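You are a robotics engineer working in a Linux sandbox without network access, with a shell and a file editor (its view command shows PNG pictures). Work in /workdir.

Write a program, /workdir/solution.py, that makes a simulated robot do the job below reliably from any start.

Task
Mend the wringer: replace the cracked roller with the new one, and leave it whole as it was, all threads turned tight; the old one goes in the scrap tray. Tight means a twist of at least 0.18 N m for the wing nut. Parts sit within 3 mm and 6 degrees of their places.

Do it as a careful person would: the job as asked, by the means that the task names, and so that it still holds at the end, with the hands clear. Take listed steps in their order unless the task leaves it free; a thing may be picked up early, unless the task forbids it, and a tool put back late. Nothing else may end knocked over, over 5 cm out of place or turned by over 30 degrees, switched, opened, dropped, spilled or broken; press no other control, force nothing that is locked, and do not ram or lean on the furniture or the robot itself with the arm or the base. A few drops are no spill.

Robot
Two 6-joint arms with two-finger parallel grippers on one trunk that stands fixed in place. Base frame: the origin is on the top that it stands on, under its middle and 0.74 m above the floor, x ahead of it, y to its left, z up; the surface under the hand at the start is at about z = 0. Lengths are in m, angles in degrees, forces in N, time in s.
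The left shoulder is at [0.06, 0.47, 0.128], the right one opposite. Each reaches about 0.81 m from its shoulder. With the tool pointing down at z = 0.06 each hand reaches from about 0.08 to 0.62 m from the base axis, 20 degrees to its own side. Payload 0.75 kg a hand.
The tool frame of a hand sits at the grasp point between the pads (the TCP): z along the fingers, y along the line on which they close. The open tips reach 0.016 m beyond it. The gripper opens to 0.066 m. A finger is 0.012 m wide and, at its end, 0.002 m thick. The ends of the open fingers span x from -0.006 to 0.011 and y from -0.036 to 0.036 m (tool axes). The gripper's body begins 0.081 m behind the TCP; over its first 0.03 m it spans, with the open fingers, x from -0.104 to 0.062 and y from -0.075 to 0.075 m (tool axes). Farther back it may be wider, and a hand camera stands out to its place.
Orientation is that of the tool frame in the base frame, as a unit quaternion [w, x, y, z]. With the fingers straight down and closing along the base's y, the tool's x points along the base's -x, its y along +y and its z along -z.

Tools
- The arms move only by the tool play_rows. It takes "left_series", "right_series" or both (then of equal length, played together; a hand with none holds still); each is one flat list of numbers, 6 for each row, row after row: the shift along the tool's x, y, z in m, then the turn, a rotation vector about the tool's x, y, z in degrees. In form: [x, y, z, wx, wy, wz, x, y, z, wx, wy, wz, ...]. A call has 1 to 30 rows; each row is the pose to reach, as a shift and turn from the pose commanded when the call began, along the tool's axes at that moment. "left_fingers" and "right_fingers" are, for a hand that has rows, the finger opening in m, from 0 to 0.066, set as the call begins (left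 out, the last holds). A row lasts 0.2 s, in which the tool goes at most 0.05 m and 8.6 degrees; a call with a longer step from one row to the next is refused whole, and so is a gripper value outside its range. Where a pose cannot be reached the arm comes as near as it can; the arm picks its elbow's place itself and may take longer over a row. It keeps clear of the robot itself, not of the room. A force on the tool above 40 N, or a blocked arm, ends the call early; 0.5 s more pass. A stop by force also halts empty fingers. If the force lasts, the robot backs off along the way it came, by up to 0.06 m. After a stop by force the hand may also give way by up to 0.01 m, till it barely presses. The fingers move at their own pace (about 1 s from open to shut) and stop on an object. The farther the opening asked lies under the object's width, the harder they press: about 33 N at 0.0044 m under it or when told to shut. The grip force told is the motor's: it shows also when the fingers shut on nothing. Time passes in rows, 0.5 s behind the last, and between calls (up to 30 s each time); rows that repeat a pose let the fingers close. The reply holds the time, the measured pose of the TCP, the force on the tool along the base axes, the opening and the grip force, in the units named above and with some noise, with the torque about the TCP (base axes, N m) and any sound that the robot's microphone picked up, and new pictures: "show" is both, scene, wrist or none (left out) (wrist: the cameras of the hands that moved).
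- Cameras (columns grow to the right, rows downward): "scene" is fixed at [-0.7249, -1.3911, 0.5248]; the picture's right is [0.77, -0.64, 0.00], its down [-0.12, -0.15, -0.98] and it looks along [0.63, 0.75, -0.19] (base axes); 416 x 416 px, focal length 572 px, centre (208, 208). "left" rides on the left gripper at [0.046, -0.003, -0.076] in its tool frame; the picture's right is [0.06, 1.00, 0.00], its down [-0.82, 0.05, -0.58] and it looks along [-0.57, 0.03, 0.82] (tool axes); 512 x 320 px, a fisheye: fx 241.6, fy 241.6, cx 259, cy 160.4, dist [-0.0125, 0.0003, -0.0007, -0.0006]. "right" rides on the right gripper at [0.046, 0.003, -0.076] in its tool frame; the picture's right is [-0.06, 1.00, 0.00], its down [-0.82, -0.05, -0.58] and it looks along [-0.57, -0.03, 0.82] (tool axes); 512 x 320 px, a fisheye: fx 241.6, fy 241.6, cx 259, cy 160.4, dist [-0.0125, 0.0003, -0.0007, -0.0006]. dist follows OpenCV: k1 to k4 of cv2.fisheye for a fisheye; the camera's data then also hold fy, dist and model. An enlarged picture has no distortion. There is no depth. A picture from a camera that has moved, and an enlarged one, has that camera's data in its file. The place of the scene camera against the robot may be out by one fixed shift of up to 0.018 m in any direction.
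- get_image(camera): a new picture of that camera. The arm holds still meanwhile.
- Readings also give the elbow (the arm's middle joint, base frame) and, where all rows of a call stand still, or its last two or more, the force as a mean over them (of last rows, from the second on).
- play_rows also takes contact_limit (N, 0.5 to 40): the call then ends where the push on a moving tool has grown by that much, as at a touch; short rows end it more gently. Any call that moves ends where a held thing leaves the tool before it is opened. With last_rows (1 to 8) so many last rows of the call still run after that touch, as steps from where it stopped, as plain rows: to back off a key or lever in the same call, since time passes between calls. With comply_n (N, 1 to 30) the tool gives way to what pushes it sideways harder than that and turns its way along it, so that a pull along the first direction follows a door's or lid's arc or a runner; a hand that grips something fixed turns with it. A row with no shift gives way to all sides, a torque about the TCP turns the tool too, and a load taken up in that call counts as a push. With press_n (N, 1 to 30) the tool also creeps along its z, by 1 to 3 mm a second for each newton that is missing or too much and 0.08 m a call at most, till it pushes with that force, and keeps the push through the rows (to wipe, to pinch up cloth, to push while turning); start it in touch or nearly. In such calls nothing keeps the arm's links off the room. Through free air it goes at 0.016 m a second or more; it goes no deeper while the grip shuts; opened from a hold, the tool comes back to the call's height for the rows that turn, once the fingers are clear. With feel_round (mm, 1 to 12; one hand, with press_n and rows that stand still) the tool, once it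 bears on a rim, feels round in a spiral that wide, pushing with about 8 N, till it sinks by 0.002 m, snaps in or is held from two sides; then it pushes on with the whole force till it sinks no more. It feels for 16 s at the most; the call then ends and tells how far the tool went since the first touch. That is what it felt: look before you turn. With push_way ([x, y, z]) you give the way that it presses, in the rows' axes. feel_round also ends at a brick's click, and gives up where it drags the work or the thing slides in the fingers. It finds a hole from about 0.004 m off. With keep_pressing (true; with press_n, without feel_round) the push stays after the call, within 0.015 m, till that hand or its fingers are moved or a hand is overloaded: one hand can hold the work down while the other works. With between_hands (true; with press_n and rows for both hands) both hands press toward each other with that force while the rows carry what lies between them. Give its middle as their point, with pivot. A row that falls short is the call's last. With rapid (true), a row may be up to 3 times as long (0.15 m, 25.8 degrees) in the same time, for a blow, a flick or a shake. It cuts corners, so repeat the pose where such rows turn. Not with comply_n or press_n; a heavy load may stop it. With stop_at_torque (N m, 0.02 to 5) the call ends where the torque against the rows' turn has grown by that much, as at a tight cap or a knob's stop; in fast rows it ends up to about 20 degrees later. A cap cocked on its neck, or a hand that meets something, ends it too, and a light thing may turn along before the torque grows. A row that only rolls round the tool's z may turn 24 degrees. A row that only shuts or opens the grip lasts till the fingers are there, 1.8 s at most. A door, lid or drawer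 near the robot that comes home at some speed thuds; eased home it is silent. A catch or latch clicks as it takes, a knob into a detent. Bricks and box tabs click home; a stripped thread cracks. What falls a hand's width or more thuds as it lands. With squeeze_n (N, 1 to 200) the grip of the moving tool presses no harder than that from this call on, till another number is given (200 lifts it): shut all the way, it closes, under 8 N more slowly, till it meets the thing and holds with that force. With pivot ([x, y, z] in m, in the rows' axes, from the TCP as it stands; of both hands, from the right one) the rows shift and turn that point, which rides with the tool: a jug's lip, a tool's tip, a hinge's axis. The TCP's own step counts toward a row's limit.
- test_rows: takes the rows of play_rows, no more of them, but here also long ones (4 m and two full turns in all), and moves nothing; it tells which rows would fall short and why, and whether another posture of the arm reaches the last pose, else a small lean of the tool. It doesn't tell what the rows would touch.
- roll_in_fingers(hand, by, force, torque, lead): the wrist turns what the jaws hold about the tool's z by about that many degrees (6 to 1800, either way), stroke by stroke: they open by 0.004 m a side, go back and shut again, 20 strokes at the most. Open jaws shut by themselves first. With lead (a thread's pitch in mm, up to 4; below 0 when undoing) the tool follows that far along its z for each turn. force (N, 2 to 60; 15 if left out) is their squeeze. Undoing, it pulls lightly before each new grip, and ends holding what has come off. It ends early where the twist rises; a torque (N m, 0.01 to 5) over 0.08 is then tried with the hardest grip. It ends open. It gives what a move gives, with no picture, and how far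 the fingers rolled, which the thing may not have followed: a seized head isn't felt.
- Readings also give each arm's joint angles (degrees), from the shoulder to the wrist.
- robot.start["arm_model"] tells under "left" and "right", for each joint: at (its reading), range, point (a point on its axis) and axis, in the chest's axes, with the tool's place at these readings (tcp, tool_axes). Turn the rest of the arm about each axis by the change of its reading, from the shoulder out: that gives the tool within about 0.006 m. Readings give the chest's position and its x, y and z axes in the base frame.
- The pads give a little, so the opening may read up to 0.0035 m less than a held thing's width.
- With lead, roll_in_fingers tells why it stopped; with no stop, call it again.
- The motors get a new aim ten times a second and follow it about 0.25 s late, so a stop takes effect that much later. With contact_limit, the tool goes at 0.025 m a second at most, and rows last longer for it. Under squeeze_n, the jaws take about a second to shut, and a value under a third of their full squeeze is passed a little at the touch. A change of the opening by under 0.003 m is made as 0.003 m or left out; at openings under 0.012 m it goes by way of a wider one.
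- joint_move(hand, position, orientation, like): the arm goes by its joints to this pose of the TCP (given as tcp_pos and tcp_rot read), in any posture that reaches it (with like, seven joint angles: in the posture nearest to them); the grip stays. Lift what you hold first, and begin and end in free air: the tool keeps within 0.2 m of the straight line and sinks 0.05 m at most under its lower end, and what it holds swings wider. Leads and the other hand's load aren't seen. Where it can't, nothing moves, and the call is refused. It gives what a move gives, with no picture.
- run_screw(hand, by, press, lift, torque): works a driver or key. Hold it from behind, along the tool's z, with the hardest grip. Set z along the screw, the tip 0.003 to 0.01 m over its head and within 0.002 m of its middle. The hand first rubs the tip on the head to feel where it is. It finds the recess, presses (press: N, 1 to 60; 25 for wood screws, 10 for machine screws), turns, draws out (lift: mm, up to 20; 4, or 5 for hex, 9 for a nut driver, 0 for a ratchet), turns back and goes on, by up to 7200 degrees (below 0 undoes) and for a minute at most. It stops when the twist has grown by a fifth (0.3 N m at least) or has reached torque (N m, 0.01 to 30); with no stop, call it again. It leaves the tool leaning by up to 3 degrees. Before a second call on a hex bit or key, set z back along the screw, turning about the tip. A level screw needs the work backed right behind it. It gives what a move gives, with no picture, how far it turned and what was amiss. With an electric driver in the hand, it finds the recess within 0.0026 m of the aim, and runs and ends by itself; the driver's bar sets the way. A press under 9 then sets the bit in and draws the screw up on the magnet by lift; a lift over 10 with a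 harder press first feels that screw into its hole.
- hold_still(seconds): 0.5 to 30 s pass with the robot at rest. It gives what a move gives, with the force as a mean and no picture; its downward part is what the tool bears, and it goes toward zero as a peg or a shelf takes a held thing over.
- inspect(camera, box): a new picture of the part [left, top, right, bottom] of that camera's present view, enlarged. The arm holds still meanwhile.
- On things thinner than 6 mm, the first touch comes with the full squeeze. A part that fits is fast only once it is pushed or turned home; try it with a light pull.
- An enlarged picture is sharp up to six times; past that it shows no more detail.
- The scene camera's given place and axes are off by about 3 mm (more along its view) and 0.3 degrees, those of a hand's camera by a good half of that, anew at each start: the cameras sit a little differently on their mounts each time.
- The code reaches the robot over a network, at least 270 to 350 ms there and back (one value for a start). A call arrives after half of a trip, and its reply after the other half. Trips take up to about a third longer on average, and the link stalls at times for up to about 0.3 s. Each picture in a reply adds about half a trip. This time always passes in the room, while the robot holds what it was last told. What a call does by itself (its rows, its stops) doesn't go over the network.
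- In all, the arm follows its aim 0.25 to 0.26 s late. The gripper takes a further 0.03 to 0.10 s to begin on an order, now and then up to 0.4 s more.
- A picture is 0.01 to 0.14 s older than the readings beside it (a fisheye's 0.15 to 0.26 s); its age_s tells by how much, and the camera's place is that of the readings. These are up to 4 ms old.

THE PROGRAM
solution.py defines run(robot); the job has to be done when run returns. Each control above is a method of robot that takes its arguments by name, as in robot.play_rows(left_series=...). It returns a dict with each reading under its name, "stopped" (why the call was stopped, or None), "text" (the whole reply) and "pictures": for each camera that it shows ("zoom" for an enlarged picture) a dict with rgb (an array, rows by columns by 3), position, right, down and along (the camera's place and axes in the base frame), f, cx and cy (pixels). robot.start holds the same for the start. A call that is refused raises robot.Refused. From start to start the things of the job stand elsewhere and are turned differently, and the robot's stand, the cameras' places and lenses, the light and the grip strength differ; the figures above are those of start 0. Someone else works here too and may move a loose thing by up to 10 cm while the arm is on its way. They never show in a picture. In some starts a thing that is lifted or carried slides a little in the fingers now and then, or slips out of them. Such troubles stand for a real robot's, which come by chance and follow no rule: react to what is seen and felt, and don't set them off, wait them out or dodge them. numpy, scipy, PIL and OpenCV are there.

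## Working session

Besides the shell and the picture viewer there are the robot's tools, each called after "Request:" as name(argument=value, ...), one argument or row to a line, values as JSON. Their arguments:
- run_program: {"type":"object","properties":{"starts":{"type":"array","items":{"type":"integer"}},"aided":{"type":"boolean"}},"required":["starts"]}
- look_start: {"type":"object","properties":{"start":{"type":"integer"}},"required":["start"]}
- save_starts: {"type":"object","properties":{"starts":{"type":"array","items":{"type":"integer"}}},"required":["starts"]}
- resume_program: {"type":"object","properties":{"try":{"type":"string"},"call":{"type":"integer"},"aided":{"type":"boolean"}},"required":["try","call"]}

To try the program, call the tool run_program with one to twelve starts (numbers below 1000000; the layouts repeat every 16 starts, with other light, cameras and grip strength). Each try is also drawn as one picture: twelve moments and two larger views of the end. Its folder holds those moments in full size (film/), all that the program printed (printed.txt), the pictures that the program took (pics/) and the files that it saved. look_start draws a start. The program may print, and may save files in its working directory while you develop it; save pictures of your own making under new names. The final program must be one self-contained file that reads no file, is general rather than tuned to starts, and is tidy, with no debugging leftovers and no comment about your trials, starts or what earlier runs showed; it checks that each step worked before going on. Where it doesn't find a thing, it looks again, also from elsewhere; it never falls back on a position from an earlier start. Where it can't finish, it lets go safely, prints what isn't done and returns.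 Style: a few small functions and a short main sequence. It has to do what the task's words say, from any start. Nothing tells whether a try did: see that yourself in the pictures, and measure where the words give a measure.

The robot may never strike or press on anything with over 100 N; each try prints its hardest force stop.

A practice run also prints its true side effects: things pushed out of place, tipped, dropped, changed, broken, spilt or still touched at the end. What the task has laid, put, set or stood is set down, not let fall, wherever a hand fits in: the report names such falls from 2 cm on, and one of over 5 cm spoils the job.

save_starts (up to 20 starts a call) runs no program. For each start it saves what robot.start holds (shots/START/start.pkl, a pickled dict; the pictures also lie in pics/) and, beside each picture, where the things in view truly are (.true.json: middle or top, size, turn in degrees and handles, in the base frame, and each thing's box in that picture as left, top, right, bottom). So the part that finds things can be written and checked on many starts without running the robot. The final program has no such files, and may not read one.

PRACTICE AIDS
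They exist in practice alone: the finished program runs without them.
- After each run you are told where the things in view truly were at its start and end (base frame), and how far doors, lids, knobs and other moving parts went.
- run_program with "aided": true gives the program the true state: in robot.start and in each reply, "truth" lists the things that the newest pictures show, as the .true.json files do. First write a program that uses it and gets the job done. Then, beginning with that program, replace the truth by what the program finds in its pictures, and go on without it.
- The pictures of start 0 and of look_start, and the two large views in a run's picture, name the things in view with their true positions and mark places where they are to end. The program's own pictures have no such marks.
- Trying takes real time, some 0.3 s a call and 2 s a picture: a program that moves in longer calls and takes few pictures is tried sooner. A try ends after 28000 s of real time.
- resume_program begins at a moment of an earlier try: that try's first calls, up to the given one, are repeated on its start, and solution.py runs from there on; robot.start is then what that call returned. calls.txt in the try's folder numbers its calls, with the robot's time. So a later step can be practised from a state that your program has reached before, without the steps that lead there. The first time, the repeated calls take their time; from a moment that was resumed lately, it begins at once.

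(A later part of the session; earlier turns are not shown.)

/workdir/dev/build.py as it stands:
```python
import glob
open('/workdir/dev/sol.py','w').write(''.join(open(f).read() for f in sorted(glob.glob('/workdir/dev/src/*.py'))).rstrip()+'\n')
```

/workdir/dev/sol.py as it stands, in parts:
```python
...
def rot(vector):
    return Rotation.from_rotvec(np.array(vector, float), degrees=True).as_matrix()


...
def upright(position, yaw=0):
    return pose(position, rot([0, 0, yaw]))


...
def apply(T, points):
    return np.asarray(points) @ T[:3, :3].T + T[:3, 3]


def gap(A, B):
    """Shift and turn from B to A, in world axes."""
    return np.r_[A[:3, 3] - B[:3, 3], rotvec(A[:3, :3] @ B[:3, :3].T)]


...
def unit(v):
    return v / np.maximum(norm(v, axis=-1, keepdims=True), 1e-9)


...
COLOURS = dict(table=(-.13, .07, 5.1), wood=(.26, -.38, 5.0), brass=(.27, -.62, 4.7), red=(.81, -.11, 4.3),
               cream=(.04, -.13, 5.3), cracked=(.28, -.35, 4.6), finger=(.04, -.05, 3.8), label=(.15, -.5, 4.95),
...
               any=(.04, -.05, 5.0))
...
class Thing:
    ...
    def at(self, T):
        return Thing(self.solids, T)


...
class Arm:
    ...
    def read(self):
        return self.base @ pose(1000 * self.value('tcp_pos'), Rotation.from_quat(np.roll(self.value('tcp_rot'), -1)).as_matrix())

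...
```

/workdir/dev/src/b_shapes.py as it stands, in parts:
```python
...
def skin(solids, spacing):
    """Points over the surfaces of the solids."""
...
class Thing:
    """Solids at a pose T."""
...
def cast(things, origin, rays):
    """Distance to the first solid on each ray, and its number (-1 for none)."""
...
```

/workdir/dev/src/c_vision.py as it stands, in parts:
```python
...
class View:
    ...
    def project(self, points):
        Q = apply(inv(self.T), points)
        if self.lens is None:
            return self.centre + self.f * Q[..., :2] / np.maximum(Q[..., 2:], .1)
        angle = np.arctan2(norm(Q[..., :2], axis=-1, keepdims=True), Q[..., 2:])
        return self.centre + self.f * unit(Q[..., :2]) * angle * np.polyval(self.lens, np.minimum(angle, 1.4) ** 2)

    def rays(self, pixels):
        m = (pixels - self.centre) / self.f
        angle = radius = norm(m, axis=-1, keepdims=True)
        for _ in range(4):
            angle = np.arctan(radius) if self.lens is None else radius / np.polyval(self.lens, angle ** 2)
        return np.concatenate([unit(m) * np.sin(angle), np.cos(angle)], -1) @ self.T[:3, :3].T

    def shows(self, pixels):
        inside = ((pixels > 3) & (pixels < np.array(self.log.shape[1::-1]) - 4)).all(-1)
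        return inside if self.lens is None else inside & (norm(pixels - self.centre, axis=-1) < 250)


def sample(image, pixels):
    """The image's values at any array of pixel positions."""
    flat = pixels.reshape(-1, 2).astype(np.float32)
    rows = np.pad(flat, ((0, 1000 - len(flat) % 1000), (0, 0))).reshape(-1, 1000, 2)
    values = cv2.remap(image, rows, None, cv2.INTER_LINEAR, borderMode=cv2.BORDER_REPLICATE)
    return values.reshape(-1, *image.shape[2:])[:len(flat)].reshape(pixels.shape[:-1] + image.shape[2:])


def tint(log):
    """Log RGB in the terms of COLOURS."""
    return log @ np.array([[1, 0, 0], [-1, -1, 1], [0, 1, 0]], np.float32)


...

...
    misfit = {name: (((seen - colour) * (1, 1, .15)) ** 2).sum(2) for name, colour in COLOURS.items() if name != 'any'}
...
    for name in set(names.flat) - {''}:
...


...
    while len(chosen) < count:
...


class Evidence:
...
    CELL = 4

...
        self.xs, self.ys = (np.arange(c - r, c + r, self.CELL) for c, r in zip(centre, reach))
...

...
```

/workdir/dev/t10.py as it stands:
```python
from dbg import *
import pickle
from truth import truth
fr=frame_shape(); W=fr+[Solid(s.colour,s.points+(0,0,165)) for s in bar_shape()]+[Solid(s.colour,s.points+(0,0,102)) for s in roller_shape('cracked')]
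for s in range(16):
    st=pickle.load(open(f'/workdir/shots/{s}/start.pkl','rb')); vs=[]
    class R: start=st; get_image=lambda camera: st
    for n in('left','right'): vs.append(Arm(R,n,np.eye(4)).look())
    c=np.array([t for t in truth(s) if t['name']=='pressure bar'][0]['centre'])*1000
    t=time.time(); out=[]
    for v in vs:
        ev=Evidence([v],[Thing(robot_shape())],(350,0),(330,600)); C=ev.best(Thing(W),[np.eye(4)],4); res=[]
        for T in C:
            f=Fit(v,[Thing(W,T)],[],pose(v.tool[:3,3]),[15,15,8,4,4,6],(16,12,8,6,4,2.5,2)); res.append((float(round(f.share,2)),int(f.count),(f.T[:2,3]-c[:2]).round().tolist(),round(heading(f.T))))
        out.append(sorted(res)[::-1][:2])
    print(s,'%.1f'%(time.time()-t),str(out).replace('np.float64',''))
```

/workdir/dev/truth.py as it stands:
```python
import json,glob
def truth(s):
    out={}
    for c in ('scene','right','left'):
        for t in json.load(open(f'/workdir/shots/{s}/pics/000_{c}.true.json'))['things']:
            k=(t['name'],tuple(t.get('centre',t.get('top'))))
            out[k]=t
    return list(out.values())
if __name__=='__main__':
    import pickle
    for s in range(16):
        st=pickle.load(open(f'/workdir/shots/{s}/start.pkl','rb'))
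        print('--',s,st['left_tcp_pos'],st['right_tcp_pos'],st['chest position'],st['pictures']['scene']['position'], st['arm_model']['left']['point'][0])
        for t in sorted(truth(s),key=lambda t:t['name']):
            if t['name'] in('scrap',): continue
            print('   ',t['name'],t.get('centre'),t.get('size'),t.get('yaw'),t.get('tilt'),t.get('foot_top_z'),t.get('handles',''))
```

```bash
cd /workdir/dev; python3 - <<'E'
s=open('src/c_vision.py').read()
s=s[:s.index('class Evidence:')]+'''def likeness(view, known):
    """At every second pixel: how far the camera sees, and how like each colour it is, unless a known thing is why."""
    seen, scene = tint(view.log[::2, ::2]), [*known, *view.own]
    misfit = {name: (((seen - colour) * (1, 1, .15)) ** 2).sum(2) for name, colour in COLOURS.items() if name != 'any'}
    least = np.min(list(misfit.values()), 0)
    like = {name: np.exp((least - value) / .012) for name, value in misfit.items()}
    pixels = 2. * np.moveaxis(np.indices(least.shape)[::-1], 0, 2)
    depth, solid = (x.reshape(least.shape) for x in cast(scene, view.T[:3, 3], view.rays(pixels).reshape(-1, 3)))
    depth[~view.shows(pixels) | ((like['finger'] > .9) & (seen[..., 2] < 3.9))] = 0
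    names, new = np.array([s.colour for thing in scene for s in thing.solids] + [''])[solid], 1
    for name in set(names.flat) - {''}:
        new = new * (1 - like[name] * ndimage.binary_dilation(names == name, iterations=2))
    return np.float32(np.minimum(depth, 3000)), {name: np.float32(value * new) for name, value in like.items()}


def marks(thing, count=60):
    """Well spread points just under the thing's surface, where its colour shows from above, and their colours."""
    solids = [s for s in thing.solids if s.colour not in ('steel', 'label') and s.extent.min() > .5]
    points = [s.middle + (skin([s], max(norm(s.extent) / 12, 2)) - s.middle) * np.maximum(1 - 3 / s.extent, .4) for s in solids]
    colours = np.repeat([s.colour for s in solids], [len(p) for p in points])
    points, above = apply(thing.T, np.vstack(points)), np.array([0, 0, 500])
    first = cast([Thing(solids, thing.T)], above, unit(points - above))[1]
    shown = np.array([s.colour for s in solids])[first] == colours
    points, colours, distance, chosen = points[shown], colours[shown], np.inf, [0]
    while len(chosen) < count:
        distance = np.minimum(distance, norm(points - points[chosen[-1]], axis=1))
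        chosen.append(distance.argmax())
    return points[chosen], colours[chosen]


class Evidence:
    """What several views tell of the colours over a patch of the table, besides the known things."""
    CELL = 4

    def __init__(self, views, known, centre, reach):
        self.xs, self.ys = (np.arange(c - r, c + r, self.CELL) for c, r in zip(centre, reach))
        self.maps, self.levels = [(view, *likeness(view, known)) for view in views], {}

    def level(self, z, colour):
        """The evidence for a colour at a height; what no view shows counts a little."""
        if (z, colour) not in self.levels:
            points = np.stack(np.meshgrid(self.xs, self.ys, [z], indexing='ij'), -1)[:, :, 0]
            total, count = .03, .1
            for view, depth, like in self.maps:
                pixels = view.project(points)
                visible = view.shows(pixels) & (norm(points - view.T[:3, 3], axis=2) < sample(depth, pixels / 2) + 8)
                total, count = total + visible * sample(like[colour], pixels / 2), count + visible
            self.levels[z, colour] = np.float32(total / count)
        return self.levels[z, colour]

    def score(self, points, colours):
        """For each place on the grid, the mean evidence at the points shifted there."""
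        total = 0
        for (x, y, z), colour in zip(points, colours):
            level = self.level(z // 8 * 8 + 4 if z < 48 else z // 16 * 16 + 8, colour)
            total = total + cv2.warpAffine(level, np.c_[np.eye(2), [-y / self.CELL, -x / self.CELL]], level.shape[::-1])
        return total / len(points)

    def best(self, thing, rests, count):
        """The likeliest poses of a thing that lies in one of the rests, turned any way."""
        found, chosen = [], []
        for rest in rests:
            points, colours = marks(thing.at(rest))
            for yaw in range(0, 360, 6):
                score = self.score(points @ rot([0, 0, yaw]).T, colours)
                i, j = np.unravel_index(score.argmax(), score.shape)
                found.append((score[i, j], upright((self.xs[i], self.ys[j], 0), yaw) @ rest))
        for score, T in sorted(found, key=lambda f: -f[0]):
            if len(chosen) < count and score > .35 and all(np.abs(gap(T, other)).max() > 15 for other in chosen):
                chosen.append(T)
        return chosen


'''
open('src/c_vision.py','w').write(s)
s=open('t10.py').read()
s=s.replace("pts=core(fr,['green'])\n","").replace("Evidence([v],['green'],[Thing","Evidence([v],[Thing").replace("ev.best(pts,","ev.best(Thing(W),").replace("round(f.share,2)","float(round(f.share,2))")
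open('t10.py','w').write(s)
E
python3 build.py; python3 t10.py
```

```text
0 4.1 [[(0.8, 561, [-10.0, -8.0], 2), (0.68, 558, [-10.0, -8.0], -178)], [(0.81, 602, [-3.0, 8.0], -2), (0.81, 600, [-3.0, 8.0], -2)]]
1 3.7 [[(0.84, 148, [7.0, 1.0], 0), (0.75, 121, [7.0, -3.0], -180)], [(0.82, 610, [-4.0, 5.0], -1), (0.81, 608, [-4.0, 5.0], -1)]]
2 3.9 [[(0.67, 86, [-9.0, 2.0], -1), (0.62, 68, [-8.0, 2.0], 179)], [(0.81, 592, [15.0, -15.0], 1), (0.76, 548, [15.0, -16.0], -179)]]
3 3.7 [[(0.73, 77, [-1.0, -5.0], 0), (0.64, 66, [1.0, -12.0], -179)], [(0.82, 585, [-17.0, -2.0], 4), (0.6, 510, [-16.0, -25.0], -176)]]
4 3.8 [[(0.78, 440, [-16.0, 10.0], -6), (0.78, 440, [-16.0, 10.0], -6)], [(0.89, 142, [16.0, 10.0], -3), (0.8, 162, [15.0, 5.0], 177)]]
5 4.2 [[(0.81, 579, [-9.0, 4.0], -1), (0.55, 564, [-9.0, -9.0], 179)], [(0.79, 593, [-1.0, 5.0], 4), (0.79, 591, [-2.0, 5.0], 4)]]
6 4.2 [[(0.77, 179, [34.0, 18.0], 4), (0.66, 164, [33.0, 14.0], -177)], [(0.75, 585, [-14.0, -2.0], 3), (0.7, 519, [-14.0, -2.0], -177)]]
7 4.4 [[(0.79, 561, [-5.0, -12.0], 1), (0.66, 560, [-5.0, -12.0], -179)], [(0.8, 596, [-7.0, 3.0], 4), (0.8, 596, [-7.0, 3.0], 4)]]
8 4.1 [[(0.8, 528, [24.0, 20.0], 2), (0.56, 563, [22.0, 32.0], 1)], [(0.81, 635, [8.0, -5.0], -3), (0.81, 634, [8.0, -5.0], -3)]]
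9 3.7 [[(0.64, 116, [20.0, -16.0], 180), (0.59, 122, [17.0, -20.0], 178)], [(0.75, 591, [6.0, -17.0], 1), (0.71, 509, [6.0, -17.0], -179)]]
10 4.2 [[(0.79, 557, [-12.0, -7.0], 0), (0.56, 518, [-12.0, -18.0], -179)], [(0.81, 609, [-10.0, -3.0], 0), (0.73, 553, [-10.0, -3.0], 180)]]
11 4.1 [[(0.59, 102, [2.0, 48.0], -179), (0.4, 109, [-2.0, 57.0], 179)], [(0.87, 611, [-18.0, 4.0], 0), (0.81, 555, [-18.0, 5.0], 180)]]
12 3.9 [[(0.47, 157, [-10.0, 77.0], -180), (0.27, 187, [-9.0, 77.0], -177)], [(0.82, 485, [-29.0, -0.0], 2), (0.51, 454, [-28.0, -27.0], -178)]]
13 3.9 [[(0.88, 129, [-21.0, 8.0], -2), (0.75, 110, [-21.0, 11.0], 178)], [(0.84, 604, [4.0, -14.0], 3), (0.84, 603, [4.0, -14.0], 3)]]
14 3.8 [[(0.78, 583, [6.0, 12.0], 0), (0.69, 547, [6.0, 12.0], -180)], [(0.89, 203, [6.0, -11.0], 0), (0.89, 203, [6.0, -11.0], 0)]]
15 3.7 [[(0.85, 392, [24.0, -3.0], 3), (0.67, 382, [24.0, -3.0], -177)], [(0.82, 77, [8.0, -34.0], 0), (0.77, 79, [8.0, -35.0], 0)]]
```

```bash
cd /workdir; wc -l dev/src/*.py dev/*.py; cat dev/src/a_geometry.py dev/src/b_shapes.py
```

```text
    88 dev/src/a_geometry.py
   169 dev/src/b_shapes.py
   212 dev/src/c_vision.py
   209 dev/src/d_arm.py
     2 dev/build.py
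    37 dev/dbg.py
    90 dev/exp.py
   111 dev/hand.py
    23 dev/kin.py
    20 dev/lay.py
    32 dev/meas.py
    27 dev/model.py
    12 dev/mont.py
    51 dev/mv.py
    17 dev/nutfit.py
    50 dev/rec.py
    56 dev/refine.py
    13 dev/show.py
   676 dev/sol.py
    17 dev/t1.py
    16 dev/t10.py
    26 dev/t2.py
    14 dev/t3.py
    22 dev/t4.py
    21 dev/t5.py
    40 dev/t6.py
    17 dev/t7.py
     8 dev/t8.py
    15 dev/t9.py
    16 dev/truth.py
   124 dev/vis.py
  2231 total
"""Mend the wringer: take it apart, scrap the cracked roller, fit the new one, build it up again.

Lengths are in mm and angles in degrees. The world frame is the wringer's: its origin lies on the
table under the wringer's middle, y runs along the rollers away from the handwheel, and z is up.
Things are found by fitting the outlines of their known shapes to the hand cameras' pictures; the
same fits on the wringer's frame calibrate the arms.
"""
import cv2
import numpy as np
from numpy.linalg import inv, norm
from scipy import ndimage
from scipy.linalg import block_diag
from scipy.spatial import ConvexHull
from scipy.spatial.transform import Rotation


class Trouble(Exception):
    """A step did not work."""


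class Slipped(Trouble):
    """The part has left the fingers."""


# ---------------------------------------------------------------- poses

def rot(vector):
    return Rotation.from_rotvec(np.array(vector, float), degrees=True).as_matrix()


def rotvec(R):
    return Rotation.from_matrix(R).as_rotvec(degrees=True)


def pose(position=(0, 0, 0), R=np.eye(3)):
    T = np.eye(4)
    T[:3, :3], T[:3, 3] = R, position
    return T


def from_axes(position, axes):
    """Pose from a position in metres and three rounded axes."""
    U, _, V = np.linalg.svd(np.transpose(axes))
    return pose(np.multiply(position, 1000), U @ V)


def twist(x):
    return pose(x[:3], rot(x[3:]))


def upright(position, yaw=0):
    return pose(position, rot([0, 0, yaw]))


def down(position, yaw=0, lean=0):
    """Tool pose with the fingers down; its camera looks toward yaw, and lean swings the tips that way."""
    return pose(position, rot([0, 0, yaw]) @ rot([0, 180 - lean, 0]))


def apply(T, points):
    return np.asarray(points) @ T[:3, :3].T + T[:3, 3]


def gap(A, B):
    """Shift and turn from B to A, in world axes."""
    return np.r_[A[:3, 3] - B[:3, 3], rotvec(A[:3, :3] @ B[:3, :3].T)]


def nudge(T, step):
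    return pose(T[:3, 3] + step[:3], rot(step[3:]) @ T[:3, :3])


def raised(T, height):
    return pose([0, 0, height]) @ T


def heading(T):
    return np.degrees(np.arctan2(-T[0, 1], T[1, 1]))


def wrap(angle, period=360):
    return (angle + period / 2) % period - period / 2


def unit(v):
    return v / np.maximum(norm(v, axis=-1, keepdims=True), 1e-9)


# ---------------------------------------------------------------- shapes

# Logarithms of red/green, blue/green and green.
COLOURS = dict(table=(-.13, .07, 5.1), wood=(.26, -.38, 5.0), brass=(.27, -.62, 4.7), red=(.81, -.11, 4.3),
               cream=(.04, -.13, 5.3), cracked=(.28, -.35, 4.6), finger=(.04, -.05, 3.8), label=(.15, -.5, 4.95),
               green=(-.27, -.19, 4.3), steel=(0, -.02, 4.9), brown=(.25, -.1, 3.9), paper=(.04, -.06, 5.3),
               any=(.04, -.05, 5.0))


class Solid:
    """A convex body of one colour."""

    def __init__(self, colour, points):
        self.colour, self.points = colour, np.array(points, float)
        hull = ConvexHull(self.points)
        self.faces, normals = hull.simplices, hull.equations[:, :3]
        self.planes = np.unique(hull.equations.round(6) + 0.0, axis=0)
        self.middle = self.points.mean(0)
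        self.extent = np.abs(self.points - self.middle).max(0)
        self.edges = np.array([[*self.points[np.delete(face, k)], normals[i], normals[j]]
                               for i, face in enumerate(self.faces) for k, j in enumerate(hull.neighbors[i])
                               if j > i and normals[i] @ normals[j] < .99999])

    def hit(self, origin, rays):
        """Distance along each ray to the body."""
        distance, m = np.full(len(rays), np.inf), self.middle - origin
        near = np.flatnonzero(m @ m - (rays @ m) ** 2 < self.extent @ self.extent)
        slope = rays[near] @ self.planes[:, :3].T + 1e-12
        t = -(self.planes[:, :3] @ origin + self.planes[:, 3]) / slope
        enter, leave = np.where(slope < 0, t, 0).max(1), np.where(slope > 0, t, np.inf).min(1)
        distance[near] = np.where((0 < enter) & (enter < leave), enter, np.inf)
        return distance


def box(colour, xs, ys, zs):
    return Solid(colour, [(x, y, z) for x in xs for y in ys for z in zs])


def prism(colour, axis, span, corners):
    return Solid(colour, [np.insert(np.array(c, float), axis, h) for h in span for c in corners])


def lathe(colour, axis, centre, profile):
    angle = np.radians(np.arange(0, 360, 12))
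    ring = np.c_[np.cos(angle), np.sin(angle)]
    return Solid(colour, np.vstack([np.insert(centre + r * ring, axis, h, axis=1) for h, r in profile]))


STUD_Y, STUD_TOP, BAR_TOP, PITCH = 160, 184.5, 173, 1.25


def frame_shape():
    solids = [Solid('green', [(a * (55 - c), b * (175.3 - c), z) for a in (1, -1) for b in (1, -1)
                              for c, z in ((0, 0), (0, 5.1), (1.5, 6.6))]),
              box('label', (-49.2, -32.7), (-45, 45), (6.6, 6.9)),
              lathe('cream', 1, (0, 55.3), [(-115, 21), (-113, 23.2), (113, 23.2), (115, 21)]),
              lathe('green', 1, (0, 55.3), [(-179, 43), (-181, 45), (-187.5, 45), (-189.5, 43)])]
    for s in (1, -1):
        cheek = (118 * s, 142 * s)
        for f in (1, -1):
            solids += [prism('green', 1, cheek, np.multiply([(12.5, 6.6), (46, 6.6), (26, 96.5), (12.5, 96.5)], (f, 1))),
                       prism('green', 1, cheek, np.multiply([(12.5, 96.5), (26, 96.5), (22, 127.5), (16.5, 127.5),
                                                             (12.5, 121.5)], (f, 1))),
                       prism('green', 1, (118 * s, 121 * s), np.multiply([(8.5, 96.5), (16.5, 96.5), (16.5, 127.5),
                                                                            (8.5, 119)], (f, 1))),
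                       lathe('steel', 2, (40 * f, 95 * s), [(6.6, 7.5), (7.6, 7.5)])]
        solids += [prism('green', 0, (-20, 20), np.multiply([(142, 6.6), (156.6, 6.6), (156.6, 127.5), (144.5, 127.5),
                                                             (142, 123.5)], (s, 1))),
                   box('green', (-12.5, 12.5), cheek, (6.6, 96.5)),
                   lathe('green', 2, (0, STUD_Y * s), [(6.6, 11.3), (127, 11.3), (157, 7.6)]),
                   lathe('steel', 2, (0, STUD_Y * s), [(157, 4), (STUD_TOP - 1.5, 4), (STUD_TOP, 2.7)])]
    return solids


def nut_shape():
    wing = [(7, 1.5), (16, 3), (23, 12), (21.5, 22), (15, 22), (7, 10)]
    return [lathe('brass', 2, (0, 0), [(0, 9), (10, 9)]), lathe('brass', 2, (0, 0), [(10, 4.3), (10.05, 4.3)]),
            *(prism('brass', 0, (-2.2, 2.2), np.multiply(wing, (s, 1))) for s in (1, -1))]


def bar_shape():
    return [box('wood', (-17, 17), (-180, 180), (-8, 8))]


def bearing_shape():
    return [box('brown', (-12, 12), (-10, 10), (0, 26)), lathe('steel', 2, (0, 0), [(26, 8.3), (50.5, 8.3)]),
            lathe('steel', 2, (0, 0), [(50.5, 9), (52, 9)])]


def roller_shape(colour):
    return [lathe(colour, 1, (0, 0), [(-115, 21), (-113, 23), (113, 23), (115, 21)]),
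            lathe('steel', 1, (0, 0), [(-139.5, 5), (139.5, 5)])]


def tray_shape():
    return [box('red', (-55, 55), (-165, 165), (0, 4)),
            *(box('red', (52 * s, 55 * s), (-165, 165), (4, 30)) for s in (1, -1)),
            *(box('red', (-55, 55), (162 * s, 165 * s), (4, 30)) for s in (1, -1))]


def cradle_shape():
    return [box('wood', (-30, 30), (-145, 145), (0, 10)),
            *(box('wood', (-20, 20), (122 * s, 136 * s), (10, 42)) for s in (1, -1))]


def leaflet_shape():
    return [prism('paper', 1, (-210, 210), [(-96.5, 0), (96.5, 0), (0, 265)])]


def robot_shape():
    """The mast and the arms' feet, in the robot's base frame."""
    return [lathe('finger', 2, (0, 0), [(0, 48), (130, 48)]),
            *(lathe('finger', 2, (60, 470 * s), [(0, 100), (20, 100), (130, 60)]) for s in (1, -1))]


def finger_shape(opening):
    corners = np.array([(-1.9, 0, 16), (7.8, 0, 16), (-1.9, 2.9, 16), (7.8, 2.9, 16),
                        (-27.5, 7, -55), (22, 7, -55), (-27.5, 34, -55), (22, 34, -55)]) + (0, opening / 2, 0)
    return [Solid('finger', corners * (1, s, 1)) for s in (1, -1)]


def hand_shape(opening):
    return [*finger_shape(opening),
            *(box('finger', (-28, 22), (s * opening / 2, s * (opening / 2 + 36)), (-81, -55)) for s in (1, -1)),
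            box('finger', (-32, 32), (-75, 75), (-108, -81)), box('finger', (30, 62), (-18, 18), (-105, -64)),
            box('finger', (-104, -32), (-34, 34), (-160, -100)), box('finger', (-36, 36), (-36, 36), (-230, -108))]


def skin(solids, spacing):
    """Points over the surfaces of the solids."""
    points = []
    for solid in solids:
        for corners in solid.points[solid.faces]:
            n = int(norm(corners - np.roll(corners, 1, 0), axis=1).max() / spacing) + 1
            i, j = np.tril_indices(n + 1)
            points.append(np.c_[n - i, i - j, j] / n @ corners)
    points = np.vstack(points)
    return points[np.unique((points / spacing * 1.5).round(), axis=0, return_index=True)[1]]


class Thing:
    """Solids at a pose T."""

    def __init__(self, solids, T=np.eye(4)):
        self.solids, self.T = solids, T

    def at(self, T):
        return Thing(self.solids, T)


def clearance(points, things):
    """Least distance from the points to the things, up to 60 mm."""
    least = 60
    for thing in things:
        local = apply(inv(thing.T), points)
        for solid in thing.solids:
            near = local[(np.abs(local - solid.middle) < solid.extent + least).all(1)]
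            least = (near @ solid.planes[:, :3].T + solid.planes[:, 3]).max(1).min(initial=least)
    return least


def cast(things, origin, rays):
    """Distance to the first solid on each ray, and its number (-1 for none)."""
    distances = np.array([solid.hit(apply(inv(thing.T), origin), rays @ thing.T[:3, :3])
                          for thing in things for solid in thing.solids])
    nearest = distances.min(0)
    return nearest, np.where(np.isfinite(nearest), distances.argmin(0), -1)
```

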